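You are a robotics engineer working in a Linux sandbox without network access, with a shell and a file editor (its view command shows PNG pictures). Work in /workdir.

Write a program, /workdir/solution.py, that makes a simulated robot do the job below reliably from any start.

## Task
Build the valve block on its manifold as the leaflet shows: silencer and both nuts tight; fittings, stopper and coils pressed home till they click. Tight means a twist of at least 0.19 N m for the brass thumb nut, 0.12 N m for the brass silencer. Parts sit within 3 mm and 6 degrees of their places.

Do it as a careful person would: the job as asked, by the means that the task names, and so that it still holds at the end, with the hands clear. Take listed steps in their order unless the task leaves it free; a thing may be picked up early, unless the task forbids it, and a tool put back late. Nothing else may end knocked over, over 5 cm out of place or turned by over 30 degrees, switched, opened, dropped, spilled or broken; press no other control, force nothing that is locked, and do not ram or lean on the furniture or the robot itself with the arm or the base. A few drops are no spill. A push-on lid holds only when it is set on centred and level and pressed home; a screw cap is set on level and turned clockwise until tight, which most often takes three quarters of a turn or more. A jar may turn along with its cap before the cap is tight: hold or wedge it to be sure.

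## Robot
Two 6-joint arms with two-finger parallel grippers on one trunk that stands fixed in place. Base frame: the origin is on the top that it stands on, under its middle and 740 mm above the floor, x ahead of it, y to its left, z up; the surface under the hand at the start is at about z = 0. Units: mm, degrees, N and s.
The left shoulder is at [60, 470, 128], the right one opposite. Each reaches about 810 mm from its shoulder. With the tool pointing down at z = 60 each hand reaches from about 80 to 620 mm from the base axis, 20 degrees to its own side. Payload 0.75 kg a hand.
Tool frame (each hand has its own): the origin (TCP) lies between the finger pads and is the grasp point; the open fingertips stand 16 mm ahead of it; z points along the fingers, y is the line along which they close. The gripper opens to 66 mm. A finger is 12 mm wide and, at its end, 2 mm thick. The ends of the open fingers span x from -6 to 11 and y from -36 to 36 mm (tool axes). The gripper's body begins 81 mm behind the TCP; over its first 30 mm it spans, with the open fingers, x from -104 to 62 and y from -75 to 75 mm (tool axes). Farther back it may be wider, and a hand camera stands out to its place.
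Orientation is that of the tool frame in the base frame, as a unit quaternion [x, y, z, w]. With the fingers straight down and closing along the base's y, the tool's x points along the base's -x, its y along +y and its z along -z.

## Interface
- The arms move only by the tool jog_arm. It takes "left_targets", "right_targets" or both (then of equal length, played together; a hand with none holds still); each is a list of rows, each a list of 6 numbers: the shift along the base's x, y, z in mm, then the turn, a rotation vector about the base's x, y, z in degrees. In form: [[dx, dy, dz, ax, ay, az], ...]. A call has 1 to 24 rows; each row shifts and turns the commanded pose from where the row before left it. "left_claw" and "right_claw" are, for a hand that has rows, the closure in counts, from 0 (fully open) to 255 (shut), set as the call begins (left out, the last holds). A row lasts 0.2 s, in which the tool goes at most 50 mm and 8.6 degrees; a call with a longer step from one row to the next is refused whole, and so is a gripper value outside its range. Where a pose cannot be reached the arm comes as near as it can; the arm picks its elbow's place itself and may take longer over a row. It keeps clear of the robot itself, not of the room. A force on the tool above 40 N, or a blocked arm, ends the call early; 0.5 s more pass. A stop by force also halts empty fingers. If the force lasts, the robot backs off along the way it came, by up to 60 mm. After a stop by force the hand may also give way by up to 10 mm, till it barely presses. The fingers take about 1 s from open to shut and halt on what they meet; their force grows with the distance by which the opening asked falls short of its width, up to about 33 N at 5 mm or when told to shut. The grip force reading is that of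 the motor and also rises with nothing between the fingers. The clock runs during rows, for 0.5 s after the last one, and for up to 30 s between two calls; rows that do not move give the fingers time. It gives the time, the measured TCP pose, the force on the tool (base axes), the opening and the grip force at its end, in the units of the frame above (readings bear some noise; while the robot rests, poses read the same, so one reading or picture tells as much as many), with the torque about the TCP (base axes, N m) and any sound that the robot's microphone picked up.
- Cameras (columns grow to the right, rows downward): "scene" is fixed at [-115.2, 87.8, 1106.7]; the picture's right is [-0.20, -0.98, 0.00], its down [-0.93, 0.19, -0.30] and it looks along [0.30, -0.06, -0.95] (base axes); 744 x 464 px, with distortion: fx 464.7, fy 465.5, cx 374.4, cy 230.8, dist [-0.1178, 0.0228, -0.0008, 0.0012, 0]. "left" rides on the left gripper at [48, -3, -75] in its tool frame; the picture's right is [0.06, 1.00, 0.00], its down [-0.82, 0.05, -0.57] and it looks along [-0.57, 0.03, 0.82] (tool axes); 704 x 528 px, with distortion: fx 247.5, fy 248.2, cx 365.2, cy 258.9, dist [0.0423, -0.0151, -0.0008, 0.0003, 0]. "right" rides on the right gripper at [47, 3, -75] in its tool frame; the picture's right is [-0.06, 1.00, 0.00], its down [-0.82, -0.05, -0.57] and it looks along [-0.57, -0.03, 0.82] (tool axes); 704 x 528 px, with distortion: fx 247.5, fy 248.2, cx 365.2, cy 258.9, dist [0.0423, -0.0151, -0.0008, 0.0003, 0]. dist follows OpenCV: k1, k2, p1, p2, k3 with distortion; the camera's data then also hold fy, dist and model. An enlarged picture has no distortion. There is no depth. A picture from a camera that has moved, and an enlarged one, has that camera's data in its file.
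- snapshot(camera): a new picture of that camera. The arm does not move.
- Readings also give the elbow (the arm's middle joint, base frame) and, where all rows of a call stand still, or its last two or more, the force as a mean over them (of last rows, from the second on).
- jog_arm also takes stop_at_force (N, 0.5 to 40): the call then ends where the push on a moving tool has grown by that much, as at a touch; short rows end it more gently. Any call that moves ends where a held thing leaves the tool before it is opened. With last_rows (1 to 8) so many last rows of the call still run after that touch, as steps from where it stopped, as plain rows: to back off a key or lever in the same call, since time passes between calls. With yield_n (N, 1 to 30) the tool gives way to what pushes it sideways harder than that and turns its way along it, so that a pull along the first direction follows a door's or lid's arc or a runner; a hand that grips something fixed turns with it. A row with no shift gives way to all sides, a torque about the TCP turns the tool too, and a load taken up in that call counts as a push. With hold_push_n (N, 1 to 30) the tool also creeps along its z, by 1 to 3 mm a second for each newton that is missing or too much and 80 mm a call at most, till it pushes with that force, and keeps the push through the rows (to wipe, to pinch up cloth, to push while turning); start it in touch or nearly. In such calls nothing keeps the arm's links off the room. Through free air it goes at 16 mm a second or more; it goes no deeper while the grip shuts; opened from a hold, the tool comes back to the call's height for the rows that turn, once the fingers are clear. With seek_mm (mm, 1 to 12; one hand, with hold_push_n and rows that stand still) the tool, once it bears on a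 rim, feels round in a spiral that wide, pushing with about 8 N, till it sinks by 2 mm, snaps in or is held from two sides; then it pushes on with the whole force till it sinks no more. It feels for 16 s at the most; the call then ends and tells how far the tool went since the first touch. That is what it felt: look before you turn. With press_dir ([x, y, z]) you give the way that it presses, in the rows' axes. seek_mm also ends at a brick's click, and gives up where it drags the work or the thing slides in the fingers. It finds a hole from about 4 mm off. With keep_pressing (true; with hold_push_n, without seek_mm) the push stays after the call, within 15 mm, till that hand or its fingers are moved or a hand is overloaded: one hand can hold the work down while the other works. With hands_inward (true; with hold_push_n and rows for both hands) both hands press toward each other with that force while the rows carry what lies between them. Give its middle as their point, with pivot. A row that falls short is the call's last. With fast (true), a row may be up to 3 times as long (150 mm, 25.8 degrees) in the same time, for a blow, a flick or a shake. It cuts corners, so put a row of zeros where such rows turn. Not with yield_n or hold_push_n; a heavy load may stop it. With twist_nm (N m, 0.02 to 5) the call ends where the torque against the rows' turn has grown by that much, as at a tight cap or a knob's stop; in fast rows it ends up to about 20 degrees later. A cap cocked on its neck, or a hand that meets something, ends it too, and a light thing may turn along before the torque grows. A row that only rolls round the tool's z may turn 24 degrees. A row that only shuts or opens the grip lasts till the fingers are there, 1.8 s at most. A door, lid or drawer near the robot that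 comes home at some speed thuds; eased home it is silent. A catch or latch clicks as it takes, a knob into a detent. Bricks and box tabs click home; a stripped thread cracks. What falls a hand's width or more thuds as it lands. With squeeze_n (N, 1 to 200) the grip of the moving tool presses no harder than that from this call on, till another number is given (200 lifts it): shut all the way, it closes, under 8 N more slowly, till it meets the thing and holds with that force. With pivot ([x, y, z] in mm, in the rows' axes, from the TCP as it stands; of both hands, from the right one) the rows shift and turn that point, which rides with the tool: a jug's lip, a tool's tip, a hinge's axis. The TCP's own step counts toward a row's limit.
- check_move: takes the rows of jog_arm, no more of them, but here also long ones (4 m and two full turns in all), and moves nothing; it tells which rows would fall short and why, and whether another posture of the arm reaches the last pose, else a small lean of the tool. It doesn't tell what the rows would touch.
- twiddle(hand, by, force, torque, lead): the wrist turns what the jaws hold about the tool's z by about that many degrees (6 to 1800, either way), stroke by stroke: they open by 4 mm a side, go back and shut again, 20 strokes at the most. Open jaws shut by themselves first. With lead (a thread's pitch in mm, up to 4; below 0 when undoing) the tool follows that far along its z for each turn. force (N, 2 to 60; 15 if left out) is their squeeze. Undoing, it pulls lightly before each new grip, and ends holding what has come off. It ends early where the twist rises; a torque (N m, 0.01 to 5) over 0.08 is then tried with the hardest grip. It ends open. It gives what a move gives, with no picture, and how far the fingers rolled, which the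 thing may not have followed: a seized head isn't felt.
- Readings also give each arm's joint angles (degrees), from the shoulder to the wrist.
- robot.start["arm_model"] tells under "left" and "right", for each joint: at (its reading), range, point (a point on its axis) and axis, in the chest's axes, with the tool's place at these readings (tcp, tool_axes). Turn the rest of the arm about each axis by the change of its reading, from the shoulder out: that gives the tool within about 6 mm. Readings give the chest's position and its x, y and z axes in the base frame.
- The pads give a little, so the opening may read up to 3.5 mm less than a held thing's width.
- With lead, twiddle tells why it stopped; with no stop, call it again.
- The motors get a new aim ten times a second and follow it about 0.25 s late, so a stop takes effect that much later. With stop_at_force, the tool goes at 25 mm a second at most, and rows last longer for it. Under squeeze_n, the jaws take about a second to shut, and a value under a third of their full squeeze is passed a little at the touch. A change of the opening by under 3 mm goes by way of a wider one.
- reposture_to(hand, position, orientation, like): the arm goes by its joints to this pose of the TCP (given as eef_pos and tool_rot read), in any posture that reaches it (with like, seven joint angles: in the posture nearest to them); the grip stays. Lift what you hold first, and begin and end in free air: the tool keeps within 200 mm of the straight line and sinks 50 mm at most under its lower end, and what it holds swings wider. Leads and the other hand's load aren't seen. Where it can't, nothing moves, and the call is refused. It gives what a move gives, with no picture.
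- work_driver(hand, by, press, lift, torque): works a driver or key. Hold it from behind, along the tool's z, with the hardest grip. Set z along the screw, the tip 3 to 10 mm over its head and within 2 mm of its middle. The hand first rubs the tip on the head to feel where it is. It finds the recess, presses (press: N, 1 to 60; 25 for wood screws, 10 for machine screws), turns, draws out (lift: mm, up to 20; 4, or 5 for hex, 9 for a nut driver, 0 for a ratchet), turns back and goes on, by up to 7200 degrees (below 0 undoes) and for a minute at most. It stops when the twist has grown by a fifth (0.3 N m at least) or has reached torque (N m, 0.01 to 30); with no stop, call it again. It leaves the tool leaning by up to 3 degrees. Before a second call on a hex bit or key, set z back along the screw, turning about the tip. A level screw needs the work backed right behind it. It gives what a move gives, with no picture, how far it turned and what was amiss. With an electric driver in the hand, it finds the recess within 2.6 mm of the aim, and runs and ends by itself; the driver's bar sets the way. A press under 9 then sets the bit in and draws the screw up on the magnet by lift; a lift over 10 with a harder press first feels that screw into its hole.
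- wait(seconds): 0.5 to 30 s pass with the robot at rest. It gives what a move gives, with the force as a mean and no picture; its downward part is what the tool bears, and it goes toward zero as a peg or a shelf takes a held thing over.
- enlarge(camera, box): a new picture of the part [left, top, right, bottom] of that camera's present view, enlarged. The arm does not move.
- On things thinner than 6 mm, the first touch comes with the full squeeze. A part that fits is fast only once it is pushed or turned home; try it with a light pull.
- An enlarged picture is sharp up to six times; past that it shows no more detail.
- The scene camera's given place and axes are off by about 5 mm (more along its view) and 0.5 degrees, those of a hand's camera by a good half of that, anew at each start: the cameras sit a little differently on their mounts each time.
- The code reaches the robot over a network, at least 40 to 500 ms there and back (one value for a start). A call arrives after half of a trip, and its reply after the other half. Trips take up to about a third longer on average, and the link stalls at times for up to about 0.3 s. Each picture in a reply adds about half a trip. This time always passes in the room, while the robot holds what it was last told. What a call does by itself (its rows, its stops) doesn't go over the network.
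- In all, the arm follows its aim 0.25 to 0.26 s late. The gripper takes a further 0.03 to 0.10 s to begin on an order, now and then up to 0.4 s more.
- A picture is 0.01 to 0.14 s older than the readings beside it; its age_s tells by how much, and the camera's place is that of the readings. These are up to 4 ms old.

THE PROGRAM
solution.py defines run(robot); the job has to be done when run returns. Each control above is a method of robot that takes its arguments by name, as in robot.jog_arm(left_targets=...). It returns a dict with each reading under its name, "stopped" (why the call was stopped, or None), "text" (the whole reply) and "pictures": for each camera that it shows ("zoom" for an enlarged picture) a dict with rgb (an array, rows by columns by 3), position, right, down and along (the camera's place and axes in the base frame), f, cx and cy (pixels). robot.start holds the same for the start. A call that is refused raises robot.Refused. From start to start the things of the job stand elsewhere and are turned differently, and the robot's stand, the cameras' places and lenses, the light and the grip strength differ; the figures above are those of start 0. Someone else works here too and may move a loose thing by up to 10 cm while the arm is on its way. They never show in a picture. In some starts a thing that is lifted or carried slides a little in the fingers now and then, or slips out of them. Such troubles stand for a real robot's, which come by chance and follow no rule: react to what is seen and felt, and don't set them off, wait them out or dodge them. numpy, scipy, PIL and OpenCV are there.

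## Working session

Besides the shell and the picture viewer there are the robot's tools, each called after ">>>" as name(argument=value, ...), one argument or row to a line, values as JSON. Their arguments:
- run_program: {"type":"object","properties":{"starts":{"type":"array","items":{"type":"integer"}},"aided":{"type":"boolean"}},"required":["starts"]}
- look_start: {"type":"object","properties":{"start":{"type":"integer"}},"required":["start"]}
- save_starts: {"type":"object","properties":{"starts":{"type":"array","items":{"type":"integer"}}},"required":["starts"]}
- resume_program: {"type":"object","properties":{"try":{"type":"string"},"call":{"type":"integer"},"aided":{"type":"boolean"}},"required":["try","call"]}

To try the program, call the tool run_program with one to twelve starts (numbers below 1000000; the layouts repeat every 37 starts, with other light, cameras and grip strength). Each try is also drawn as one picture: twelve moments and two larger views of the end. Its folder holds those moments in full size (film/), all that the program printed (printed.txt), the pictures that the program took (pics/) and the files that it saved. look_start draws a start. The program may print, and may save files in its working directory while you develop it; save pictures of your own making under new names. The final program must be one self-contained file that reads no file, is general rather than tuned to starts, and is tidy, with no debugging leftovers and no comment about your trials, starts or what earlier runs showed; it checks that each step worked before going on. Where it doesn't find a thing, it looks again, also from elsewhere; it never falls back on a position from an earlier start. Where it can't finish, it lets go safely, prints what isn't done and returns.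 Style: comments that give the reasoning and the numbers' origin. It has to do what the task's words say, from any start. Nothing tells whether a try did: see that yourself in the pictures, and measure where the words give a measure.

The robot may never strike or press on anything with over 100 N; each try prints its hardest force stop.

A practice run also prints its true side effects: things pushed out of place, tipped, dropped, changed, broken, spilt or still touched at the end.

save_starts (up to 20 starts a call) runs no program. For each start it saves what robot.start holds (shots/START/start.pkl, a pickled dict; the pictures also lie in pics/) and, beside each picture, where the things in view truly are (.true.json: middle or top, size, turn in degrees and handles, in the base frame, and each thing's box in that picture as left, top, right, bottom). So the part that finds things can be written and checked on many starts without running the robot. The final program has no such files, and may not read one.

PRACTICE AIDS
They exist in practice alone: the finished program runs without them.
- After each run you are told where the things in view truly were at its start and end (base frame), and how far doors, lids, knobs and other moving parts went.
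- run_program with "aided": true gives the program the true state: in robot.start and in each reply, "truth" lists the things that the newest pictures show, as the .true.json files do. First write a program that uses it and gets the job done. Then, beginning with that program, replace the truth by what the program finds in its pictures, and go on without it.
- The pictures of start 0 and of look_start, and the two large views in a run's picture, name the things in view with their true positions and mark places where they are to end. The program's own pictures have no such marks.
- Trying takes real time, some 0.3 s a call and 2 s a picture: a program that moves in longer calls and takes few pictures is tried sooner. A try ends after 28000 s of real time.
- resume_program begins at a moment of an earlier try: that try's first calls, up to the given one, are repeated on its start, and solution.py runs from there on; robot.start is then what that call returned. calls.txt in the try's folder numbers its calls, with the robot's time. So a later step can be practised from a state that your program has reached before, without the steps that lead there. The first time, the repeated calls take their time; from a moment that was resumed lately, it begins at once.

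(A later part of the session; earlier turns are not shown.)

```bash
cd /workdir; cat src/i_job.py; cat dev/full.py
```

```text
# ----------------------------------------------------------------------------------------------
# The job
# ----------------------------------------------------------------------------------------------

class Seat:
    """A part's place on the manifold.

    The part meets its hole or its pins entry mm over that place, and is surely in once it is lower
    than caught. There it either slides home, or clicks, or is screwed. base is the seat under it,
    where the part goes on to another part and not on to the manifold.
    """

    def __init__(self, name, kind, at, entry, clicks=False, thread=None, base=None):
        self.name, self.kind, self.T, self.entry = name, kind, pose(at), entry
        self.clicks, self.thread, self.base = clicks, thread, base
        self.caught = entry - (2.3 if kind is SILENCER else 4.5)  # the silencer's thread begins 4 mm down
        self.part, self.fast, self.done = None, not (clicks or thread), False


class Thread:
    """pitch in mm, the twist that counts as tight in N m, and the height for the fingertips over the seat."""

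    def __init__(self, pitch, twist, tips):
        self.pitch, self.twist, self.tips = pitch, twist, tips


def leaflet_steps():
    """The seats in the leaflet's order; stations are counted from the left."""
    stations = list(enumerate(STATIONS, 1))
    valves = [Seat(kind.name, kind, (0, y, 8), 8) for kind, y in zip(VALVES, STATIONS)]
    return [Seat("silencer", SILENCER, (FRONT, EXHAUST, -8), 8, thread=Thread(1.25, 0.12, 13.0)),
            *[Seat("fitting %d" % k, FITTING, (FRONT, y, -10), 10, clicks=True) for k, y in stations[:3]],
            Seat("stopper", STOPPER, (FRONT, STATIONS[3], -10), 10, clicks=True),
            *[Seat("seal %d" % k, SEAL, (0, y, 0), 16) for k, y in stations],
            *valves,
            Seat("strap", STRAP, (POSTS[0][0], 0, 36), 24),
            *[Seat(side + " nut", NUT, (x, y, 46), 14, thread=Thread(1.0, 0.19, 8.5)) for side, (x, y) in zip(("left", "right"), POSTS)],
            *[Seat("coil %d" % k, COIL, (STEM, y, 36), 18, clicks=True, base=valves[k - 1]) for k, y in stations[:3]]]


def clicked(arm):
    """Whether the last thing heard was a snap; a part that comes out again pops."""
    return arm.sounds.rfind("snap") > arm.sounds.rfind("pop")


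class Job:
    def __init__(self, robot):
        self.seats = leaflet_steps()
        stock = collections.Counter([RACK] + [seat.kind for seat in self.seats])
        self.cell = Cell(robot)
        self.finder, self.planner = Finder(self.cell, stock), Planner(self.cell)
        self.busy = None  # the hold that is being tried

    def place_of(self, seat):
        return self.cell.manifold.T @ seat.T

    def over(self, arm, tool, height):
        self.cell.travel(arm, arm.joints_for(shifted(tool, EZ * height)))

    # Taking and leaving

    def pick(self, part, hold):
        arm, cell, self.busy = hold.arm, self.cell, hold
        arm.set_claw(OPEN)
        self.over(arm, hold.tool, HOVER)
        self.finder.pinpoint(arm, part)
        T = min(stances(part.kind, part.T), key=lambda stance: norm(change_between(hold.T, stance)[3:]))
        tool, change = T @ hold.grasp.G, change_between(hold.T, T)
        if (norm(change[:3]) > 10 or norm(change[3:]) > 12 or arm.margin(arm.joints_for(tool)) < 0
                or cell.room(part, T).clearance(tool, hold.opening, cap=2.0, floor=-20.0) < 0.5):
            raise Changed("the %s does not lie as it seemed to" % part.name)
        tool = shifted(tool, EZ * max(0, 0.5 + part.shape.bottom(T) - lowest_of(fingers_at(tool, hold.opening))))
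        arm.set_claw(hold.opening)
        arm.line(shifted(tool, EZ * 10), 14)
        arm.line(tool, 4)
        miss = change_between(tool, arm.true_pose())
        if norm(miss[:3]) > 5:
            raise Trouble("the fingers stopped %.0f mm from their place at the %s" % (norm(miss[:3]), part.name))
        arm.grip(0)
        cell.note("gripped", part.name, miss[:3], arm.opening, arm.reply[arm.hand + "_grip_force"])
        if not -4.5 < arm.opening - hold.grasp.width < 2.5:  # the pads give by up to 3.5 mm
            raise Trouble("the fingers shut to %.0f mm on the %s" % (arm.opening, part.name))
        place = inv(arm.true_pose()) @ T
        arm.held, arm.width = part, hold.grasp.width
        arm.hold = shifted(place, -EY * (place @ hold.grasp.G)[1, 3])  # shutting fingers centre it
        arm.rise(HOVER)

    def look_in_hand(self, arm, beside=()):
        """Measure how the part sits in the fingers. Gives the view, and whether it sits as was thought."""
        part = arm.held
        view = self.cell.look(arm, np.vstack([*beside, around(carry(arm.true_pose() @ arm.hold, part.shape.middle), part.shape.radius + 8)]))
        tool, pads = arm.true_pose(), inv(arm.hold) @ pose((0, 0, 10))
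        # Between flat pads a part can slide along them and swivel about the closing axis, and little else.
        near, far = (Fit(view, part.shape, tool @ arm.hold, spread, pivot=pads) for spread in ((1.2, 1, 1.2, 1, 3, 1.5), (4, 1, 4, 1.5, 10, 2)))
        fit = far if far.support > near.support + 0.08 else near
        self.cell.note("in hand", part.name, near.support, far.support, change_between(tool @ arm.hold @ pads, fit.T @ pads), arm.opening)
        if fit.support < 0.35:
            return view, False
        change = change_between(arm.hold, inv(tool) @ fit.T)
        arm.hold = inv(tool) @ fit.T
        return view, norm(change[:3]) < 4 and norm(change[3:]) < 5

    def release(self, probe, opening):
        arm = probe.arm
        probe.relax()
        arm.held.T, arm.held = probe.pose(), None
        arm.grip(opening)
        arm.rise(HOVER)
        arm.grip(OPEN)

    def set_down(self, hold):
        """Stand the held part on the table, after a look that the spot is still bare."""
        arm, self.busy = hold.arm, hold
        for _ in range(3):
            self.over(arm, hold.T @ inv(arm.hold), HOVER)
            self.look_in_hand(arm)
            self.finder.observe(arm)
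            tool = hold.T @ inv(arm.hold)
            if (arm.margin(arm.joints_for(tool)) > 0
                    and self.cell.room(arm.held).clearance(tool, hold.opening, arm.load(np.eye(4)), 2.0, -20.0) > 1):
                break
            hold = self.planner.spot_for(arm, hold.T[:3, 3])
        else:
            raise Trouble("no bare spot was found for the %s" % arm.held.name)
        probe, part = Probe(arm, arm.hold, hold.T), arm.held
        probe.go_over(10, 14)
        probe.go_over(3, 4)
        probe.land(0)
        probe.push(6)
        self.cell.note("set down", part.name, probe.miss())
        self.release(probe, hold.opening)
        part.T = shifted(hold.T, (part.T - hold.T)[:3, 3] * (1, 1, 0))

    # Seating

    def sight(self, view, seat, beside):
        """The seat's pose as this view shows it, so that the arm's own errors cancel."""
        base = seat.base.part if seat.base else self.cell.manifold
        S, others = self.place_of(seat), [thing for thing in self.finder.standing() if thing not in (base, seat.part)]
        blockers = bodies_of([thing for thing in others if norm(thing.middle() - S[:3, 3]) < 200]) + beside
        fit = Fit(view, base.shape if seat.base else MANIFOLD_MARKS, base.T, (1.5, 1.5, 1.5, 0.3, 0.3, 0.3), blockers, inv(base.T) @ S)
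        self.cell.note("sight", fit.support, fit.count, change_between(S, fit.T @ inv(base.T) @ S))
        return fit.T @ inv(base.T) @ S if fit.support > 0.4 else S

    def insert(self, hold, seat):
        """Feel the held part into its seat, take it as far down as it goes, and let go of it."""
        arm, part, S, self.busy = hold.arm, hold.arm.held, self.place_of(seat), hold
        for _ in range(5):
            self.over(arm, hold.T @ inv(arm.hold), seat.entry + 25)
            view, steady = self.look_in_hand(arm, [around(S[:3, 3] + EZ * seat.entry, 40)])
            if not steady:
                hold = self.planner.at_seat(seat, part, **self.planner.as_held(arm)).best(0)
                if not hold:
                    raise Changed("the %s has slid too far in the fingers" % part.name)
                continue
            probe = Probe(arm, arm.hold, self.sight(view, seat, arm.load(arm.true_pose())) @ inv(S) @ hold.T)
            arm.sounds = ""
            if self.enter(probe, seat):
                break
            probe.relax()
            arm.rise(seat.entry + 25 - probe.miss()[2])
        else:
            raise Trouble("the %s did not go in" % part.name)
        if seat.clicks:
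            probe.press((8, 8, 11, 14, 18), lambda: clicked(arm))
        elif seat.thread:
            probe.push(PUSH)
        self.cell.note("pressed", probe.miss(), arm.sounds)
        part.seat, seat.part = seat, part
        self.release(probe, hold.opening)
        seat.fast = clicked(arm) if seat.clicks else not seat.thread

    def enter(self, probe, seat):
        # Holes 40 mm apart allow over a degree of yaw; those of the strap, 200 mm apart, a quarter of one.
        within = (0.4, 0.15) if seat.kind is STRAP else (0.6, 180 if seat.kind.round else 0.5)
        probe.go_over(seat.entry + 2.5, 8)
        probe.centre(seat.entry, *within)
        self.cell.note("centred", probe.miss())
        probe.land(seat.entry)
        probe.arm.trace = [probe.miss()[:3]]  # note
        found = probe.feel(seat.caught)
        self.cell.note("felt", found, probe.miss(), "tool", probe.arm.true_pose()[:3, :3].T @ (probe.miss()[:3] * (1, 1, 0)), len(probe.arm.trace) - 1, *[vec(*t).round(1) for t in probe.arm.trace])
        if found and not seat.thread:
            probe.sink(3.0 if seat.clicks else 1.5)
            self.cell.note("sunk", probe.miss())
        if found and seat.kind is STRAP:  # with one end on its stud and the other not, it has swivelled or skewed
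            self.look_in_hand(probe.arm)
            probe.hold = probe.arm.hold
            self.cell.note("strap", probe.miss())
            return norm(probe.miss()[3:]) < 3.5 and abs(probe.miss()[5]) < 1.2 and probe.miss()[2] < 10
        return found

    def height_in(self, arm, seat):
        """How far over its seat a part is seen. One that is not in at all counts as loose again."""
        part, S = seat.part, self.place_of(seat)
        view = self.cell.look(arm, around(S[:3, 3] + EZ * seat.entry / 2, max(45, part.shape.radius + 10)))
        seen = self.sight(view, seat, [(solid, shifted(S, EZ * height)) for solid in part.shape.solids for height in (0, seat.entry)])
        others = bodies_of([thing for thing in self.finder.standing() if thing is not part and norm(thing.middle() - S[:3, 3]) < 200])
        fit = max((Fit(view, part.shape, shifted(seen, EZ * height), (0.8, 0.8, 2, 1.5, 1.5, 0.01 if part.kind.round else 1), others, np.eye(4), -0.5)
                   for height in np.arange(0, seat.entry + 1, 4)), key=lambda fit: fit.support)
        miss = change_between(seen, fit.T)
        self.cell.note("height", seat.name, fit.support, fit.count, miss)
        if fit.support < 0.45 or miss[2] > seat.caught + 1 or norm(miss[:2]) > 3:
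            part.T, part.seat, seat.part = S @ inv(seen) @ fit.T, None, None
            if fit.support < 0.45:
                self.finder.lose(part)
            raise Trouble("the %s is not in its seat" % part.name)
        part.T, part.seen = shifted(S, EZ * max(miss[2], 0)), fit.T
        return miss[2]

    def press_home(self, seat):
        """Push on a part's top with the tips of the shut fingers."""
        top = seat.kind.shape.top()
        pokes = [Grasp(pose(EZ * top - R[:, 2] * TIP, R), 0.0) for R in [rot(EY * lean) @ DOWN for lean in range(-30, 31, 5)]]
        holds = self.planner.at_seat(seat, seat.part, grasps=pokes)
        hold = self.busy = min(filter(None, map(holds.best, range(holds.bound.size))), key=lambda hold: hold.cost, default=None)
        if not hold:
            raise Trouble("no hand can press on the %s" % seat.name)
        arm = hold.arm
        self.over(arm, hold.tool, seat.entry + 25)
        height = self.height_in(arm, seat)
        probe = Probe(arm, inv(hold.grasp.G), shifted(hold.T, seat.part.seen[:3, 3] - seat.part.T[:3, 3]))
        arm.grip(0)
        arm.sounds = ""
        probe.go_over(height + 3, 8)
        probe.centre(height, 1.0, 180)
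        probe.land(height)
        probe.press((8, 11, 14, 18, 23, 28) if seat.clicks else (8, 8, 11, 11), lambda: clicked(arm))
        self.cell.note("poked", probe.miss(), arm.sounds)
        # A part that takes 28 N at its full depth had clicked before, though it was not heard.
        seat.fast = seat.fast or clicked(arm) or height < 0.8
        probe.relax()
        arm.rise(HOVER)
        arm.grip(OPEN)
        return arm

    def longest_stroke(self, seat, opening):
        """The upright hold from which a hand can roll farthest round a part, and how far that is."""
        room, rolls, best = self.cell.room(seat.part), np.arange(-164, 165, 4), (0, 0, None)
        grasp, S = Grasp(pose(EZ * (seat.thread.tips + TIP), DOWN), opening), self.place_of(seat)
        for arm in self.cell.arms:
            low, high = (arm.joints_for(shifted(S @ grasp.G, EZ * rise)) * vec(1, 1, 1, 1, 1, 0) for rise in (0, seat.kind.shape.height))
            margin = min(arm.margin(low), arm.margin(high), 20)
            if margin > -0.99:
                tools = [arm.true_pose(low + vec(0, 0, 0, 0, 0, roll)) for roll in rolls]
                for free, run in itertools.groupby(tools, lambda tool: room.clearance(tool, opening, cap=3.0) > 2.5):
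                    run = list(run)
                    stroke = 4 * (len(run) - 1)
                    if free and stroke + margin > best[0]:
                        best = (stroke + margin, stroke, Hold(arm, grasp, run[0] @ inv(grasp.G), opening, 0))
        if best[1] < 20:
            raise Trouble("no hand has room to turn the %s" % seat.name)
        return best[2], best[1]

    def tighten(self, seat):
        """Turn a part stroke by stroke until the fingers slip on it.

        Under the full grip they slip at 0.25 to 0.4 N m, which is over what is asked and does the
        thread no harm. The twist is the last joint's, less the friction that it shows on the way back.
        """
        thread, width = seat.thread, seat.kind.grips[0][1]
        hold, stroke = self.longest_stroke(seat, width + 8)
        arm, self.busy = hold.arm, hold
        arm.set_claw(OPEN)
        self.over(arm, hold.tool, seat.kind.shape.height)
        height = self.height_in(arm, seat)
        home = shifted(hold.tool, seat.part.seen[:3, 3] - seat.part.T[:3, 3])
        arm.set_claw(hold.opening)
        arm.line(shifted(home, EZ * 10), 10)
        arm.line(home, 4)
        steps, friction, twists = -(-stroke // 60), 0.15, [0.0]  # a short slip does not drag the hand aside
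        for _ in range(int((height / thread.pitch + 2) * 360 / stroke) + 2):
            arm.grip(0)
            if not -4.5 < arm.opening - width < 2.5:
                raise Trouble("the fingers shut to %.0f mm on the %s" % (arm.opening, seat.name))
            for _ in range(steps):
                twists.append(arm.roll(stroke / steps) - friction)
                seat.fast = sorted(twists[-4:])[-2] > 0.16 and max(twists[-4:]) > max(thread.twist + 0.04, 0.2)
                if seat.fast:
                    break
            arm.grip(hold.opening)
            if seat.fast:
                break
            friction += 0.4 * (-arm.roll(-stroke) - friction)
            if norm(step_between(home, arm.true_pose())[:3]) > 2.5:
                arm.line(home, 3)
        self.cell.note("twists", arm.hand, stroke, friction, step_between(home, arm.true_pose())[:3], vec(*twists))
        arm.rise(HOVER)
        arm.grip(OPEN)
        return arm

    def finish(self, seat, arm):
        """See that a part in its seat is right down and fast, and work at it until it is."""
        for _ in range(3):
            if arm and self.height_in(arm, seat) < 1.8 and seat.fast:
                seat.part.T, seat.done = self.place_of(seat), True
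                return
            arm = self.tighten(seat) if seat.thread else self.press_home(seat)
        raise Trouble("the %s does not go home" % seat.name)

    # The whole

    def fetch(self, seat):
        """Bring a part one move nearer to this seat. Gives the arm that did."""
        finder = self.finder
        finder.search([seat.kind], 6 if finder.loose(seat.kind) else 24)
        parts = finder.loose(seat.kind)
        if not parts:
            raise Trouble("no %s was found" % seat.kind.name)
        on_top = [part for part in parts if part.middle()[2] > DECK + 3 and norm(part.middle() - self.cell.manifold.middle()) < 140]
        move = self.planner.plan(on_top or parts, seat)
        self.cell.note("==", seat.name, move.part.name, move.part.T, move.take.arm.hand, "lean", move.take.grasp.lean, "w", move.take.grasp.width, "cost", move.cost, "home" if move.home else move.leave.T)
        self.pick(move.part, move.take)
        if move.home:
            self.insert(move.leave, seat)
        else:
            self.set_down(move.leave)
        return move.take.arm

    def recover(self, trouble):
        """After trouble, leave the hands empty, open and clear of the work."""
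        hold, self.busy = self.busy, None
        if not hold:
            return
        arm = hold.arm
        if not isinstance(trouble, (Changed, Dropped)):
            self.planner.failed[arm].append(hold.tool)
        for _ in range(3):
            try:
                if arm.held and arm.opening < 4:
                    part, arm.held = arm.held, None
                    part.T = arm.true_pose() @ arm.hold
                    self.finder.lose(part)
                if arm.held:
                    arm.rise(30)
                    self.set_down(self.planner.spot_for(arm, arm.true_pose()[:3, 3]))
                else:
                    arm.grip(max(arm.opening, min(hold.opening, arm.opening + 8)))
                    arm.rise(HOVER)
                    arm.grip(OPEN)
                return
            except Trouble as further:
                trouble = further
                self.cell.note("TROUBLE again", trouble)
        raise trouble

    def fill(self, seat):
        for _ in range(12):
            try:
                arm = None if seat.part else self.fetch(seat)
                if seat.part:
                    self.finish(seat, arm)
                self.busy = None
                if seat.done:
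                    return
            except Trouble as trouble:
                print("%s: %s" % (seat.name, trouble))
                self.cell.note("TROUBLE", trouble)
                self.recover(trouble)
        raise Trouble("the %s could not be fitted" % seat.name)

    def work(self):
        self.cell.calibrate()
        self.finder.search(list(self.finder.stock), 14)
        for seat in self.seats:
            self.fill(seat)

    def stand_back(self):
        for arm in self.cell.arms:
            self.cell.park(arm)


def run(robot):
    job = Job(robot)
    for step in (job.work, job.stand_back):
        try:
            step()
        except (Trouble, robot.Refused) as trouble:
            print("Stopped: %s." % trouble)
    left = [seat.name for seat in job.seats if not seat.done]
    print("Not done: %s." % ", ".join(left) if left else "The valve block is built.")
import traceback
_run=run;_init=Job.__init__;JOBS=[]
def _keep(self,robot): _init(self,robot);JOBS.append(self)
Job.__init__=_keep
_fill=Job.fill
def _fill2(self,seat):
    dump_cal(self.cell);self.cell.robot.save();_fill(self,seat)
Job.fill=_fill2
_print=print
def print(*a,**k):
    if k or a[0].startswith(('Stopped','The valve')): _print(*a,**k)
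def run(robot):
    robot=Log(robot)
    try: _run(robot)
    except Exception: traceback.print_exc(file=NOTES);NOTES.flush();_print('CRASH')
    finally:
        robot.save()
        if JOBS and JOBS[0].cell.manifold: dump_cal(JOBS[0].cell)
```

```bash
cd /workdir; ls runs | tail -8; ls runs/017_start18 | head -20; cat dev/sum.sh dev/calls.py dev/pic.py dev/devtools.py; grep -n "blanking\|== " runs/017_start18/notes.txt | cut -c1-220 | tail -40
```

```text
016_start6
016_start7
016_start8
016_start9
017_start0
017_start18
017_start31
017_start5
cal.pkl
calls.txt
film
film.png
log.pkl
notes.txt
pics
printed.txt
solution.py
#!/bin/bash
# sum.sh run: the moves and troubles
grep -h " == \|TROUBLE\|Traceback\|Error" /workdir/runs/$1/notes.txt | sed 's/ cpu[0-9]*//; s/\.00//g' | cut -c1-${2:-150}
# calls.py run a b: pose, twist and stops of calls
from draw import *
import sys
R=Run(sys.argv[1])
for i in range(int(sys.argv[2]),int(sys.argv[3])+1):
    n,k,r=R.log[i]
    if 'left_opening' not in r: print(i,n);continue
    h='left' if any(x.startswith('left') for x in k) else 'right' if any(x.startswith('right') for x in k) else h
    a=R.A[h];a.read(r);T=a.true_pose();rows=np.array(k.get(h+'_targets',[[0]*6]))
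    print(i,n[:4],h[0],len(rows),rows.sum(0).round(1),'claw',k.get(h+'_claw'),'o',a.opening,carry(inv(R.M),T[:3,3]).round(1),'q5 %.0f'%a.q[5],'F',a.force,'tw %.2f'%-(a.torque@T[:3,2]),r.get('heard',''),(r['stopped'] or '')[:60])
# pic.py scale cols run:c,c,c run:c ...   pictures by call number (the last picture at or before it)
from draw import *
import sys
sc,cols=float(sys.argv[1]),int(sys.argv[2]);ims=[]
for spec in sys.argv[3:]:
    r,cs=spec.split(':');R=Run(r)
    for c in cs.split(','):
        if '-' in c: a,b=map(int,c.split('-'));js=[j for j,p in enumerate(R.pics) if a<=p[0]<=b]
        else: js=[max(j for j,p in enumerate(R.pics) if p[0]<=int(c))]
        for j in js:
            im=cv2.resize(R.view(j).rgb,None,fx=sc,fy=sc,interpolation=cv2.INTER_AREA);cv2.putText(im,'%s c%d'%(r[4:].replace('start','s'),R.pics[j][0]),(3,16),0,.55,(255,0,0),2);ims.append(im)
save(grid(ims,cols))
import pickle, time, os
np.set_printoptions(suppress=True,linewidth=200,precision=2)
class Log:
    def __init__(s,robot): s.r=robot; s.log=[('start',{},s.slim(robot.start))]; s.start=robot.start; s.Refused=robot.Refused
    def slim(s,r):
        r=dict(r); r['pictures']={c:{k:v for k,v in p.items() if k!='rgb'} for c,p in r.get('pictures',{}).items()}; return r
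    def __getattr__(s,n):
        def f(**k):
            r=getattr(s.r,n)(**k); s.log.append((n,k,s.slim(r))); return r
        return f
    def save(s): pickle.dump(s.log,open('log.pkl','wb'))
NOTES=open('notes.txt','w') if 'runs' in os.getcwd() else None
def _short(v):
    if isinstance(v,np.ndarray) and v.shape==(4,4): return '@(%.1f %.1f %.1f h%.0f t%.0f)'%(*v[:3,3],heading(v[:3,0] if abs(v[2,2])>.7 else v[:3,2]),angle_between(v[:3,2],EZ))
    if isinstance(v,(float,np.floating)): return '%.2f'%v
    return str(v)
def _note(self,*values):
    log=self.robot.log;t=next((r['time'] for _,_,r in log[::-1] if 'time' in r),0)
    print('c%d t%.0f cpu%.0f'%(len(log)-1,t,time.process_time()),*map(_short,values),file=NOTES,flush=True)
Cell.note=_note
def dump_cal(c): pickle.dump(dict(s=[(a.hand,)+tuple(r) for a,*r in c.sightings],M=c.manifold.T,arms={a.hand:(a.offset,a.mount) for a in c.arms},things=[(t.name,t.T) for t in c.things]),open('cal.pkl','wb'))
95:c70 t113 cpu21   try blanking block 0.96 0.57 1.00 False @(132.6 135.1 -2.4 h131 t0)
96:c70 t113 cpu21   try blanking block 0.96 0.25 1.00 False @(115.4 162.8 28.9 h41 t90)
97:c70 t113 cpu21   try blanking block 0.91 0.48 1.00 False @(116.8 121.5 14.6 h41 t90)
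98:c70 t113 cpu21   try blanking block 0.93 0.38 1.00 False @(147.5 146.3 11.0 h-139 t90)
99:c70 t113 cpu22   try blanking block 0.89 0.16 1.00 False @(164.1 167.5 29.0 h-139 t90)
100:c70 t113 cpu22 blob white [130. 125.  15.] 30.04 blanking block
110:c76 t122 cpu25 == silencer silencer @(208.1 -257.8 15.6 h170 t101) right lean 50.00 w 23.60 cost 85.62 home
125:c198 t313 cpu27 == fitting 1 fitting @(190.9 -109.9 -0.1 h0 t0) left lean 5.00 w 15 cost 7.97 home
136:c219 t346 cpu28 == fitting 2 fitting @(325.4 -252.1 -0.6 h0 t0) right lean 0.00 w 15 cost 2.08 home
147:c242 t385 cpu29 == fitting 3 fitting @(462.4 -239.2 -1.0 h0 t0) right lean 0.00 w 15 cost 1.97 home
158:c288 t425 cpu30 == stopper stopper @(14.8 -125.9 -1.5 h0 t0) right lean 0.00 w 15 cost 12.25 home
169:c362 t470 cpu32 == seal 1 seal @(367.1 208.0 -2.3 h29 t0) left lean 5.00 w 22 cost 13.60 home
182:c386 t519 cpu33 == seal 2 seal @(157.1 -41.4 -1.2 h89 t0) left lean 0.00 w 22 cost 2.34 home
193:c417 t558 cpu34 == seal 3 seal @(295.2 424.7 -1.0 h84 t0) left lean 0.00 w 22 cost 3.24 home
204:c451 t598 cpu35 == seal 4 seal @(180.2 379.4 -1.9 h50 t0) left lean 5.00 w 56 cost 22.68 home
215:c474 t638 cpu37 == blue valve blue valve @(460.2 275.7 -3.9 h26 t1) left lean 0.00 w 56 cost 7.83 home
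234:c494 t670 cpu39 == green valve green valve @(361.7 520.2 -3.0 h99 t0) left lean 0.00 w 22 cost 3.01 home
245:c515 t707 cpu40 == yellow valve yellow valve @(284.6 339.8 -2.2 h153 t0) left lean 0.00 w 22 cost 2.87 home
256:c535 t742 cpu41 == blanking block blanking block @(132.6 135.1 -2.4 h131 t0) left lean 0.00 w 56 cost 6.50 home
257:c538 t746 cpu41 pinpoint blanking block 0.80 0.93 @(132.2 138.3 -2.0 h131 t1) [ 2.68 -1.81  0.32  0.27 -0.03  0.07]
258:c541 t752 cpu41 gripped blanking block [-0.17 -0.73  0.18] 55.00 33.00
259:c544 t757 cpu42 in hand blanking block 0.68 0.83 [-2.18 -0.28  1.61 -0.1   3.47 -0.03] 55.00
266:c566 t788 cpu42 height blanking block 0.46 386 [-1.07  0.92 -3.36 -3.44  0.24  0.35]
267:c566 t788 cpu42 == strap strap @(418.7 -7.4 0.6 h150 t0) right lean 0.00 w 18 cost 9.87 home
```

```bash
cd /workdir; sed -n 204,285p runs/017_start18/notes.txt | cut -c1-260; echo; grep -n "== " runs/017_start5/notes.txt | cut -c1-170 | tail -22
```

```text
c451 t598 cpu35 == seal 4 seal @(180.2 379.4 -1.9 h50 t0) left lean 5.00 w 56 cost 22.68 home
c454 t606 cpu36 pinpoint seal 1.00 0.95 @(180.5 375.3 -0.6 h50 t0) [-2.86 -2.89  1.37 -0.09  0.01  0.45]
c457 t612 cpu36 gripped seal [ 0.64  0.05 -0.36] 55.30 32.50
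c461 t620 cpu36 in hand seal 0.94 0.94 [-0.44  0.45 -0.09 -0.24  0.55  0.05] 55.30
c461 t620 cpu36 sight 0.83 156 [-0.01  0.23  0.16  0.13 -0.27  0.06]
c463 t624 cpu36 centred [ 0.65 -0.6  19.93 -0.42  0.03  0.13]
c468 t631 cpu36 felt True [-0.51  0.73  4.31  0.01  1.64  0.97] tool [-0.73  0.5  -0.04] 3 [ 1.4 -0.3 16.1] [-1.   0.3  1.1  0.5 16.2] [-1.2 -0.5 -1.5  1.1 12.4] [ 1.  -1.3 -0.5  0.7  4.3]
c469 t633 cpu36 sunk [-0.57  0.77  1.8   0.01  1.54  0.96]
c469 t633 cpu36 pressed [-0.57  0.77  1.8   0.01  1.54  0.96] 
c474 t638 cpu36 sight 0.83 157 [ 0.14  0.18 -0.01  0.14 -0.26  0.03]
c474 t638 cpu37 height seal 4 0.94 283 [ 0.36  0.13 -0.48 -1.46 -0.41  0.38]
c474 t638 cpu37 == blue valve blue valve @(460.2 275.7 -3.9 h26 t1) left lean 0.00 w 56 cost 7.83 home
c476 t643 cpu37 blob blue [430. 260.  15.] 14.44 None
c477 t643 cpu37 pinpoint blue valve 0.63 0.88 @(455.2 270.3 -0.1 h26 t1) [-6.77 -2.66  3.78 -0.03  0.16  0.54]
c477 t643 cpu38   try blue valve 0.89 0.65 1.00 False @(455.2 270.2 0.3 h26 t0)
c477 t643 cpu38   try blue valve -0.09 0.04 1.00 False @(417.9 306.8 38.2 h-63 t157)
c477 t643 cpu38   try blue valve 0.77 0.12 1.00 False @(460.3 241.1 27.7 h116 t90)
c477 t643 cpu38   try blue valve 0.75 0.13 1.00 False @(460.4 241.1 27.8 h116 t90)
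c477 t643 cpu38   try blue valve 0.71 0.37 1.00 False @(464.6 253.2 11.7 h116 t90)
c477 t643 cpu38   try blue valve 0.70 0.40 1.00 False @(462.0 251.9 11.6 h116 t90)
c477 t643 cpu38 blob blue [455. 270.  23.] 14.46 blue valve
c480 t650 cpu38 gripped blue valve [-1.44  0.13 -0.56] 55.10 32.50
c483 t655 cpu38 in hand blue valve 0.66 0.65 [-1.75  0.01  1.24  0.11  2.5  -0.09] 55.10
c483 t655 cpu38 sight 0.79 101 [-0.19  0.39 -0.03 -0.03 -0.19  0.21]
c485 t660 cpu38 centred [ 0.88 -0.74 11.58 -0.46 -0.43 -0.22]
c488 t664 cpu38 felt True [-0.93  2.18  3.46  0.38  0.71 -0.12] tool [-2.18  0.92  0.12] 1 [ 1.3 -0.4  6.5] [-1.   0.5 -0.9  2.2  3.5]
c489 t665 cpu38 sunk [-0.87  1.48  0.77  0.17  0.73 -0.15]
c489 t665 cpu38 pressed [-0.87  1.48  0.77  0.17  0.73 -0.15] 
c494 t670 cpu38 sight 0.85 138 [-0.19  0.55  0.41  0.24 -0.17  0.11]
c494 t670 cpu39 height blue valve 0.67 469 [-0.65  1.14 -1.12  0.31  0.27  0.62]
c494 t670 cpu39 == green valve green valve @(361.7 520.2 -3.0 h99 t0) left lean 0.00 w 22 cost 3.01 home
c497 t676 cpu39 pinpoint green valve 0.82 0.85 @(360.1 517.7 -0.2 h99 t1) [-2.08  2.01  2.74 -0.17  0.22  0.49]
c500 t682 cpu39 gripped green valve [-0.01  0.81 -0.06] 21.20 33.20
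c503 t689 cpu39 in hand green valve 0.79 0.79 [-0.66  0.56 -1.18  0.32  1.62  0.25] 21.20
c503 t689 cpu39 sight 0.93 97 [ 0.24  0.07  1.13 -0.19 -0.11  0.1 ]
c507 t698 cpu39 centred [-0.33 -0.9   9.93 -0.47  0.66  0.09]
c509 t700 cpu39 felt True [-0.19  1.07  2.    0.24  0.89  0.11] tool [0.18 1.07 0.01] 0 [-0.3  0.5  4.6]
c510 t702 cpu39 sunk [-0.21  0.47  1.62  0.06  0.95  0.09]
c510 t702 cpu39 pressed [-0.21  0.47  1.62  0.06  0.95  0.09] 
c515 t707 cpu40 sight 0.88 56 [-0.09  0.32  0.69  0.05  0.24  0.14]
c515 t707 cpu40 height green valve 0.92 421 [ 0.47  0.37 -2.04 -0.03  0.59  0.04]
c515 t707 cpu40 == yellow valve yellow valve @(284.6 339.8 -2.2 h153 t0) left lean 0.00 w 22 cost 2.87 home
c518 t712 cpu40 pinpoint yellow valve 0.88 0.93 @(284.4 335.8 -1.2 h153 t0) [-1.45  3.69  1.03 -0.08  0.37 -0.29]
c521 t718 cpu40 gripped yellow valve [ 0.24 -0.52  0.02] 21.10 32.60
c525 t726 cpu40 in hand yellow valve 0.75 0.75 [-0.44  0.4  -0.82  0.18  0.04  0.13] 21.10
c525 t726 cpu41 sight 0.91 187 [-0.23  0.05 -0.19  0.04  0.17  0.1 ]
c528 t733 cpu41 centred [-0.18 -0.37 11.1   0.34 -0.01 -0.16]
c530 t736 cpu41 felt True [-1.96  0.07 -0.23  1.39  0.64 -0.26] tool [-1.96 -0.07  0.03] 0 [-1.5  0.1  2.8]
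c530 t736 cpu41 sunk [-1.96  0.07 -0.23  1.39  0.64 -0.26]
c530 t736 cpu41 pressed [-1.96  0.07 -0.23  1.39  0.64 -0.26] 
c535 t742 cpu41 sight 0.93 161 [-0.14 -0.28  0.36  0.18 -0.21  0.05]
c535 t742 cpu41 height yellow valve 0.79 387 [-0.48  0.41 -1.24  0.09  0.16 -0.1 ]
c535 t742 cpu41 == blanking block blanking block @(132.6 135.1 -2.4 h131 t0) left lean 0.00 w 56 cost 6.50 home
c538 t746 cpu41 pinpoint blanking block 0.80 0.93 @(132.2 138.3 -2.0 h131 t1) [ 2.68 -1.81  0.32  0.27 -0.03  0.07]
c541 t752 cpu41 gripped blanking block [-0.17 -0.73  0.18] 55.00 33.00
c544 t757 cpu42 in hand blanking block 0.68 0.83 [-2.18 -0.28  1.61 -0.1   3.47 -0.03] 55.00
c544 t757 cpu42 sight 0.95 56 [ 0.13 -0.22  0.15  0.03 -0.12  0.02]
c547 t764 cpu42 centred [-0.04 -0.17  6.39  0.52 -0.46 -0.16]
c560 t781 cpu42 felt True [ 0.27 -0.45  2.88  4.79 -9.47 -5.17] tool [-0.43  0.31  0.04] 11 [-0.4 -0.1  6. ] [ 1.1  0.  -0.3  0.   6. ] [ 1.2  0.  -0.2 -0.1  6.2] [ 1.2  0.5 -0.2 -0.1  6.6] [ 1.2  0.5 -0.  -0.1  6.8] [1.  1.  0.1 0.4 7.1] [ 1.2 -0.6  0.  -2.8 
c561 t782 cpu42 sunk [ 0.1  -0.46  2.91  4.82 -9.56 -5.25]
c561 t782 cpu42 pressed [ 0.1  -0.46  2.91  4.82 -9.56 -5.25] 
c566 t788 cpu42 sight 0.86 98 [ 0.22 -0.32 -0.15  0.23 -0.18  0.04]
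c566 t788 cpu42 height blanking block 0.46 386 [-1.07  0.92 -3.36 -3.44  0.24  0.35]
c566 t788 cpu42 == strap strap @(418.7 -7.4 0.6 h150 t0) right lean 0.00 w 18 cost 9.87 home
c570 t800 cpu43 pinpoint strap 0.84 0.72 @(419.9 -7.5 -0.8 h150 t0) [-1.08 -0.52 -1.37 -0.02 -0.   -0.08]
c573 t805 cpu43 gripped strap [ 0.88 -1.3  -1.41] 17.50 33.40
c576 t810 cpu43 in hand strap 0.94 0.94 [-0.42 -1.15 -0.47  0.01  0.16 -0.17] 17.50
c576 t810 cpu43 sight 1.00 48 [ 0.31 -0.17  0.07 -0.03 -0.01 -0.04]
c580 t818 cpu43 centred [-0.06 -0.67 24.32 -0.06  0.46  0.06]
c591 t833 cpu43 felt True [-0.64  1.53 18.52  1.32  2.2  -0.5 ] tool [-1.52  0.66  0.06] 9 [ 0.8 -0.2 23.9] [-0.8 -0.1  0.2  0.1 23.5] [-1.2 -0.5  0.2  0.1 23.6] [-1.  -0.7  0.3 -0.1 23.6] [-1.2 -0.1  0.3 -0.  23.8] [-1.2 -0.   0.2 -0.1 24.3] [-1.3  0.2  0.  -
c592 t835 cpu43 sunk [ 0.16  2.83 15.78  2.51  1.6  -0.59]
c593 t835 cpu43 in hand strap 0.96 0.96 [-0.16 -0.03  0.46  0.02  9.28  0.46] 17.50
c593 t835 cpu43 strap [-0.8   0.59 12.42 -6.63  1.61 -0.94]
c597 t840 cpu43 in hand strap 0.99 0.97 [-0.31 -0.01  0.23  0.04  1.15 -0.  ] 17.50
c597 t840 cpu43 sight 0.96 48 [ 0.38 -0.11  0.05 -0.03 -0.01 -0.05]
c601 t849 cpu43 centred [ 1.07 -0.48 26.36  0.48  0.58 -0.33]
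c615 t867 cpu44 felt False [-6.5  -8.08 20.14  3.45  8.03 -5.09] tool [ 8.53  5.76 -1.22] 12 [ 1.5 -1.8 25.4] [ 0.1 -0.5  0.8 -4.1 23.7] [ 0.2 -0.7  1.4 -2.8 23.8] [ 0.   0.5  0.8 -0.3 24.2] [-1.5  0.6 -0.7 -0.9 24.6] [ 0.3  1.4  1.5  3.2 24.8] [-1.   0.7 -2.7
c619 t872 cpu44 in hand strap 0.96 0.96 [-0.38  0.01 -0.29 -0.04  1.03 -0.09] 17.50
c619 t872 cpu44 sight 1.00 47 [ 0.38 -0.23 -0.07 -0.04 -0.01 -0.05]
c623 t881 cpu44 centred [ 0.61 -0.95 30.44  0.09  0.17 -0.1 ]
c631 t891 cpu44 felt True [-1.77  0.79 19.48 -0.51  0.23 -0.25] tool [-0.77  1.77  0.15] 6 [ 1.4 -0.1 26.2] [-0.1  1.3  0.9 -0.5 23.7] [-1.2  0.9  0.4 -0.8 23.7] [-0.6  1.5  1.   0.7 21.5] [-1.3 -0.3 -2.7  0.9 21.5] [ 0.5 -0.4 -1.6  0.9 20.3] [ 0.1 -0.9 -1.8  
c632 t894 cpu44 sunk [-1.04  2.53 15.11  0.5  -0.09 -0.42]

175:c308 t542 cpu33 == seal 2 seal @(370.9 327.1 -1.0 h2 t0) left lean 0.00 w 22 cost 21.70 @(230.0 -30.0 0.0 h-90 t0)
180:c327 t580 cpu33 == seal 2 seal @(229.3 -28.3 0.0 h-90 t0) right lean 0.00 w 22 cost 2.05 home
191:c351 t624 cpu35 == seal 3 seal @(130.4 263.2 0.1 h124 t1) left lean 0.00 w 22 cost 21.68 @(230.0 -30.0 0.0 h-90 t0)
196:c370 t662 cpu36 == seal 3 seal @(229.2 -28.5 0.0 h-90 t0) right lean 0.00 w 22 cost 1.93 home
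207:c390 t704 cpu38 == seal 4 seal @(373.9 120.8 -1.2 h84 t0) right lean 20.00 w 22 cost 28.94 home
218:c409 t741 cpu39 == blue valve blue valve @(292.2 203.6 -3.2 h160 t1) left lean 15.00 w 56 cost 20.55 home
237:c435 t794 cpu42 == green valve green valve @(642.4 164.3 -4.6 h146 t1) left lean 20.00 w 22 cost 31.04 @(230.0 -90.0 0.0 h90 t0)
242:c453 t829 cpu43 == green valve green valve @(231.3 -90.6 0.0 h90 t0) right lean 0.00 w 22 cost 1.94 home
260:c477 t877 cpu45 == yellow valve yellow valve @(175.7 59.1 -3.8 h86 t1) right lean 0.00 w 22 cost 2.32 home
271:c501 t922 cpu47 == blanking block blanking block @(258.0 287.1 -4.2 h126 t1) left lean 0.00 w 22 cost 24.63 @(230.0 -30.0 0.0 h-60 t0)
281:c515 t950 cpu50 == blanking block blanking block @(284.1 301.5 -3.7 h128 t1) left lean 0.00 w 22 cost 24.66 @(230.0 -30.0 0.0 h-60 t0)
290:c521 t962 cpu53 == blanking block blanking block @(306.6 315.0 6.6 h-142 t90) left lean 55.00 w 56 cost 54.29 @(170.0 -150.0 0.0 h150 t0)
303:c539 t998 cpu54 == blanking block blanking block @(168.2 -145.2 0.0 h150 t0) right lean 0.00 w 56 cost 4.73 home
333:c675 t1221 cpu59 == blanking block blanking block @(231.7 -122.0 0.0 h-30 t0) right lean 0.00 w 56 cost 5.67 home
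367:c842 t1498 cpu67 == blanking block blanking block @(234.0 -115.6 0.0 h150 t0) right lean 0.00 w 22 cost 8.33 home
390:c982 t1731 cpu71 == blanking block blanking block @(230.1 -151.7 0.0 h60 t0) right lean 0.00 w 22 cost 8.66 home
423:c1150 t2008 cpu77 == blanking block blanking block @(230.3 -150.6 0.0 h60 t0) right lean 0.00 w 56 cost 15.54 home
441:c1171 t2045 cpu79 == strap strap @(491.8 161.6 -0.9 h-178 t0) left lean 0.00 w 18 cost 23.80 @(230.0 -30.0 0.0 h180 t0)
451:c1190 t2084 cpu80 == strap strap @(232.0 -29.4 0.0 h180 t0) right lean 0.00 w 18 cost 3.77 home
466:c1207 t2116 cpu83 == strap strap @(230.3 -33.4 0.4 h-180 t0) right lean 0.00 w 18 cost 3.80 home
484:c1229 t2156 cpu85 == left nut thumb nut @(483.2 -176.7 -0.4 h0 t0) right lean 0.00 w 26 cost 2.29 home
500:c1329 t2341 cpu86 == right nut thumb nut @(502.4 -280.3 -0.2 h-0 t0) right lean 0.00 w 26 cost 1.67 home
```

```bash
cd /workdir/dev; python3 pic.py 0.7 3 017_start18:535-566
```

```text
(no output)
```

View /tmp/m.png

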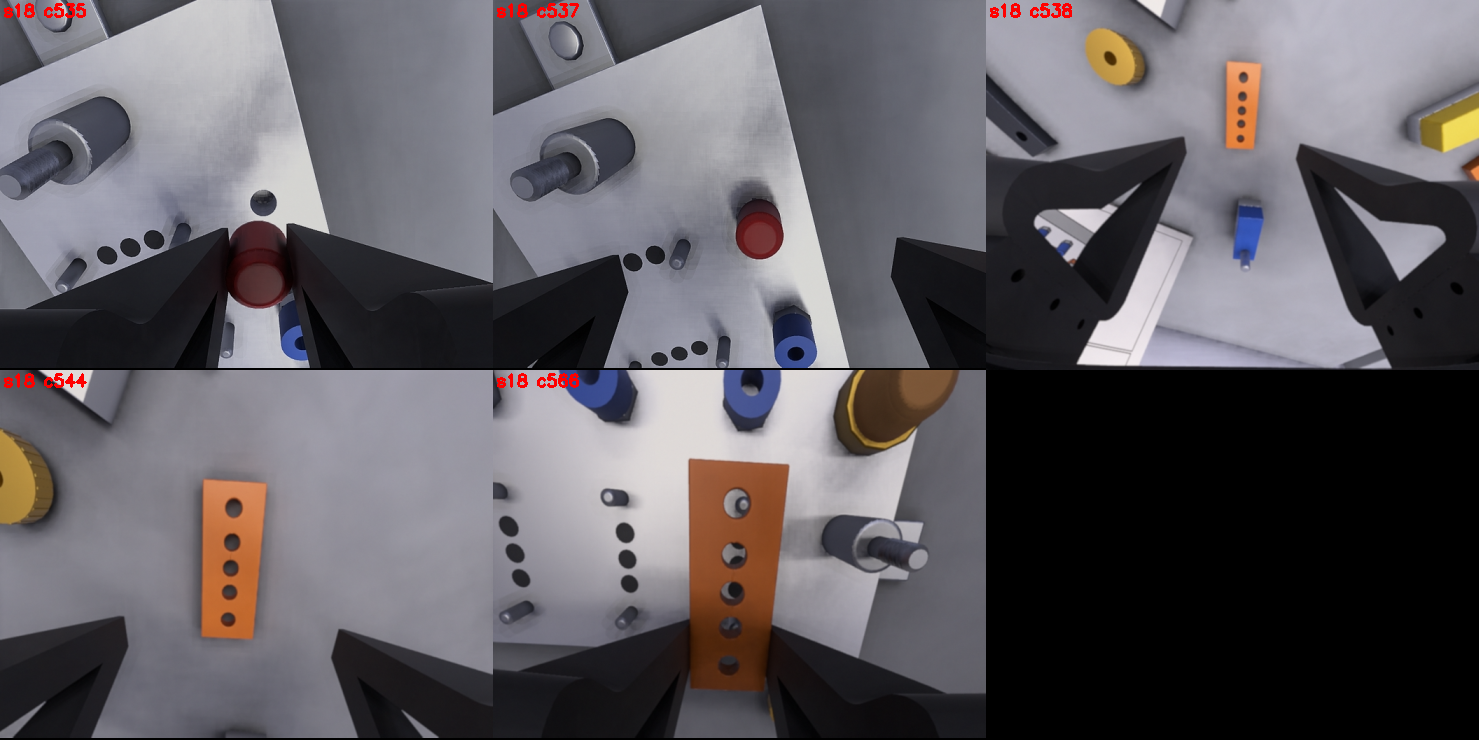

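```bash
cd /workdir; cat dev/draw.py; ls runs/017_start18/pics | wc -l; ls runs/017_start18/pics | head -8; ls runs/017_start18/pics | tail -8; head -5 runs/017_start18/calls.txt | cut -c1-200; cat runs/017_start18/printed.txt | tail; df -h . | tail -1
```

```text
from lib import *
import json,pickle,glob
np.set_printoptions(suppress=True,linewidth=200,precision=2)
def load(f):
    p=json.load(open(f[:-4]+'.json')); p['rgb']=cv2.imread(f)[...,::-1].copy(); return p
def overlay(im,view,shape,T,col=(0,255,0),s=1,blockers=()):
    pts,_=shape.edges(carry(inv(T),view.T[:3,3]),3/view.scale_at(carry(T,shape.middle)))
    W=carry(T,pts);W=W[~view.hidden(W,list(view.blockers)+list(blockers),0)]
    for u,v in view.project(W):
        if 0<=u<view.size[0] and 0<=v<view.size[1]: cv2.circle(im,(int(((u+.5)*s-.5)*16),int(((v+.5)*s-.5)*16)),8,col,-1,cv2.LINE_AA,4)
    return im
def save(im,f='/tmp/m.png'): cv2.imwrite(f,im[...,::-1])
def grid(ims,cols):
    H=max(i.shape[0] for i in ims);W=max(i.shape[1] for i in ims);m=np.zeros((H*(-(-len(ims)//cols)),W*cols,3),np.uint8)
    for k,i in enumerate(ims): m[k//cols*H:k//cols*H+i.shape[0],k%cols*W:k%cols*W+i.shape[1]]=i
    return m
class Run:
    """calibrated views of a logged run"""
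    def __init__(s,d):
        s.d=d='/workdir/runs/'+d+'/';s.log=pickle.load(open(d+'log.pkl','rb'));s.start=s.log[0][2]
        for h in ('left','right'): s.start['pictures'][h]['rgb']=np.zeros((528,704,3),np.uint8)
        s.cal=pickle.load(open(d+'cal.pkl','rb'));s.M=s.cal['M'];s.A={h:Arm(s,h) for h in ('left','right')}
        for h,a in s.A.items(): a.offset,a.mount=s.cal['arms'][h]
        s.pics=[];last=s.start
        for i,(n,k,r) in enumerate(s.log):
            if 'left_opening' in r: last=r
            if n in('snapshot','enlarge') and k['camera']!='scene': s.pics.append((i,k['camera'],last[k['camera']+'_opening'],list(r['pictures'])[0]))
        fs=sorted(f for f in glob.glob(d+'pics/*.png') if '000_' not in f and 'scene' not in f)
        s.files=fs
    def view(s,j):
        i,h,o,c=s.pics[j];a=s.A[h];p=load(s.files[j]);a.read_camera(p);v=View(p,a.true_pose()@a.mount);v.blockers=fingers_at(a.true_pose(),o);v.hand=h;v.tool=a.true_pose();return v
356
000_left.json
000_left.png
000_right.json
000_right.png
000_scene.json
000_scene.png
004_left.json
004_left.png
961_left.json
961_left.png
973_left.json
973_left.png
976_left.json
976_left.png
993_right.json
993_right.png
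1 3.7 s jog_arm
2 6.0 s jog_arm
3 6.2 s snapshot
4 10.4 s jog_arm
5 10.6 s enlarge
Stopped: the strap could not be fitted.
/dev/vda        252G  2.8G   79G   4% /
```

```bash
cd /workdir; ls runs/017_start18/pics/*.png | sed 's/.*\///' | sort -n | tr '\n' ' ' | cut -c1-2500; echo; grep -n "snapshot\|enlarge" runs/017_start18/calls.txt | awk -F: '{print $2}' | awk '{printf "%s:%s ", $1, substr($4,1,1)}' | cut -c1-1500
```

```text
000_left.png 000_right.png 000_scene.png 004_left.png 006_zoom.png 009_zoom.png 011_zoom.png 014_zoom.png 016_zoom.png 019_zoom.png 022_zoom.png 026_right.png 029_zoom.png 032_zoom.png 034_zoom.png 037_zoom.png 039_zoom.png 042_zoom.png 045_zoom.png 048_right.png 049_zoom.png 050_zoom.png 051_right.png 052_zoom.png 053_zoom.png 054_zoom.png 055_zoom.png 056_zoom.png 058_zoom.png 059_zoom.png 060_zoom.png 061_zoom.png 064_right.png 065_zoom.png 066_zoom.png 067_zoom.png 068_zoom.png 071_right.png 072_zoom.png 073_zoom.png 074_zoom.png 075_zoom.png 076_zoom.png 077_zoom.png 082_left.png 083_zoom.png 084_zoom.png 085_zoom.png 086_zoom.png 087_zoom.png 088_zoom.png 091_right.png 093_left.png 094_zoom.png 098_right.png 099_zoom.png 110_zoom.png 126_zoom.png 131_zoom.png 232_zoom.png 235_left.png 236_zoom.png 242_zoom.png 255_zoom.png 259_right.png 260_zoom.png 266_zoom.png 280_zoom.png 282_right.png 283_zoom.png 290_zoom.png 308_zoom.png 331_right.png 332_zoom.png 340_zoom.png 354_zoom.png 408_left.png 409_zoom.png 415_zoom.png 428_zoom.png 432_left.png 433_zoom.png 439_zoom.png 454_zoom.png 464_left.png 465_zoom.png 472_zoom.png 485_zoom.png 499_left.png 500_zoom.png 508_zoom.png 521_zoom.png 524_left.png 525_zoom.png 531_zoom.png 542_zoom.png 544_left.png 545_zoom.png 552_zoom.png 564_zoom.png 566_left.png 567_zoom.png 575_zoom.png 585_zoom.png 587_left.png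 588_zoom.png 595_zoom.png 617_zoom.png 621_right.png 622_right.png 628_right.png 645_right.png 650_right.png 672_right.png 687_right.png 691_right.png 701_right.png 706_right.png 710_left.png 721_left.png 723_left.png 734_left.png 736_left.png 753_left.png 765_left.png 767_left.png 779_left.png 782_left.png 800_right.png 815_right.png 817_right.png 831_right.png 833_right.png 853_right.png 865_right.png 867_right.png 881_right.png 883_right.png 904_left.png 915_left.png 917_left.png 928_left.png 930_left.png 947_left.png 959_left.png 961_left.png 973_left.png 976_left.png 993_right.png 1007_right.png 1009_right.png 1023_right.png 1025_right.png 1042_right.png 1056_right.png 1058_right.png 1071_right.png 1073_right.png 1092_left.png 1104_left.png 1106_left.png 1118_left.png 1120_left.png 1139_left.png 1153_left.png 1155_left.png 1167_left.png 1169_left.png 1186_right.png 1197_right.png 1199_right.png 1210_right.png 1212_right.png 1230_right.png 1244_right.png 1246_right.png 1257_right.png 1259_right.png 

3:s 5:e 7:e 9:e 11:e 13:e 15:e 17:e 20:s 22:e 24:e 26:e 28:e 30:e 32:e 34:e 36:s 37:e 38:e 39:s 40:e 41:e 42:e 43:e 44:e 45:e 46:e 47:e 48:e 50:s 51:e 52:e 53:e 54:e 56:s 57:e 58:e 59:e 60:e 61:e 62:e 65:s 66:e 67:e 68:e 69:e 70:e 71:e 73:s 75:s 76:e 79:s 80:e 88:e 102:e 106:e 198:e 200:s 201:e 207:e 219:e 222:s 223:e 229:e 242:e 244:s 245:e 251:e 268:e 291:s 292:e 299:e 312:e 365:s 366:e 372:e 384:e 388:s 389:e 395:e 409:e 419:s 420:e 426:e 439:e 453:s 454:e 461:e 474:e 476:s 477:e 483:e 494:e 496:s 497:e 503:e 515:e 517:s 518:e 525:e 535:e 537:s 538:e 544:e 566:e 569:s 570:s 576:s 593:s 597:s 619:s 633:s 637:s 647:s 652:s 655:s 666:s 668:s 679:s 681:s 697:s 709:s 711:s 723:s 725:s 743:s 757:s 759:s 773:s 775:s 794:s 806:s 808:s 822:s 824:s 844:s 855:s 857:s 868:s 870:s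 886:s 898:s 900:s 912:s 914:s 931:s 945:s 947:s 960:s 962:s 979:s 993:s 995:s 1007:s 1009:s 1028:s 1040:s 1042:s 1053:s 1055:s 1074:s 1088:s 1090:s 1101:s 1103:s 1120:s 1131:s 1133:s 1144:s 1146:s 1163:s 1177:s 1179:s 1190:s 1192:s 
```

```bash
cd /workdir/dev; sed -i "s|fs=sorted(f for f in glob.glob(d+'pics/\*.png') if '000_' not in f and 'scene' not in f)|fs=sorted((f for f in glob.glob(d+'pics/*.png') if '/000_' not in f and 'scene' not in f),key=lambda f:int(f.split('/')[-1].split('_')[0]))|" draw.py; python3 pic.py 0.7 3 017_start18:535-576
```

```text
(no output)
```

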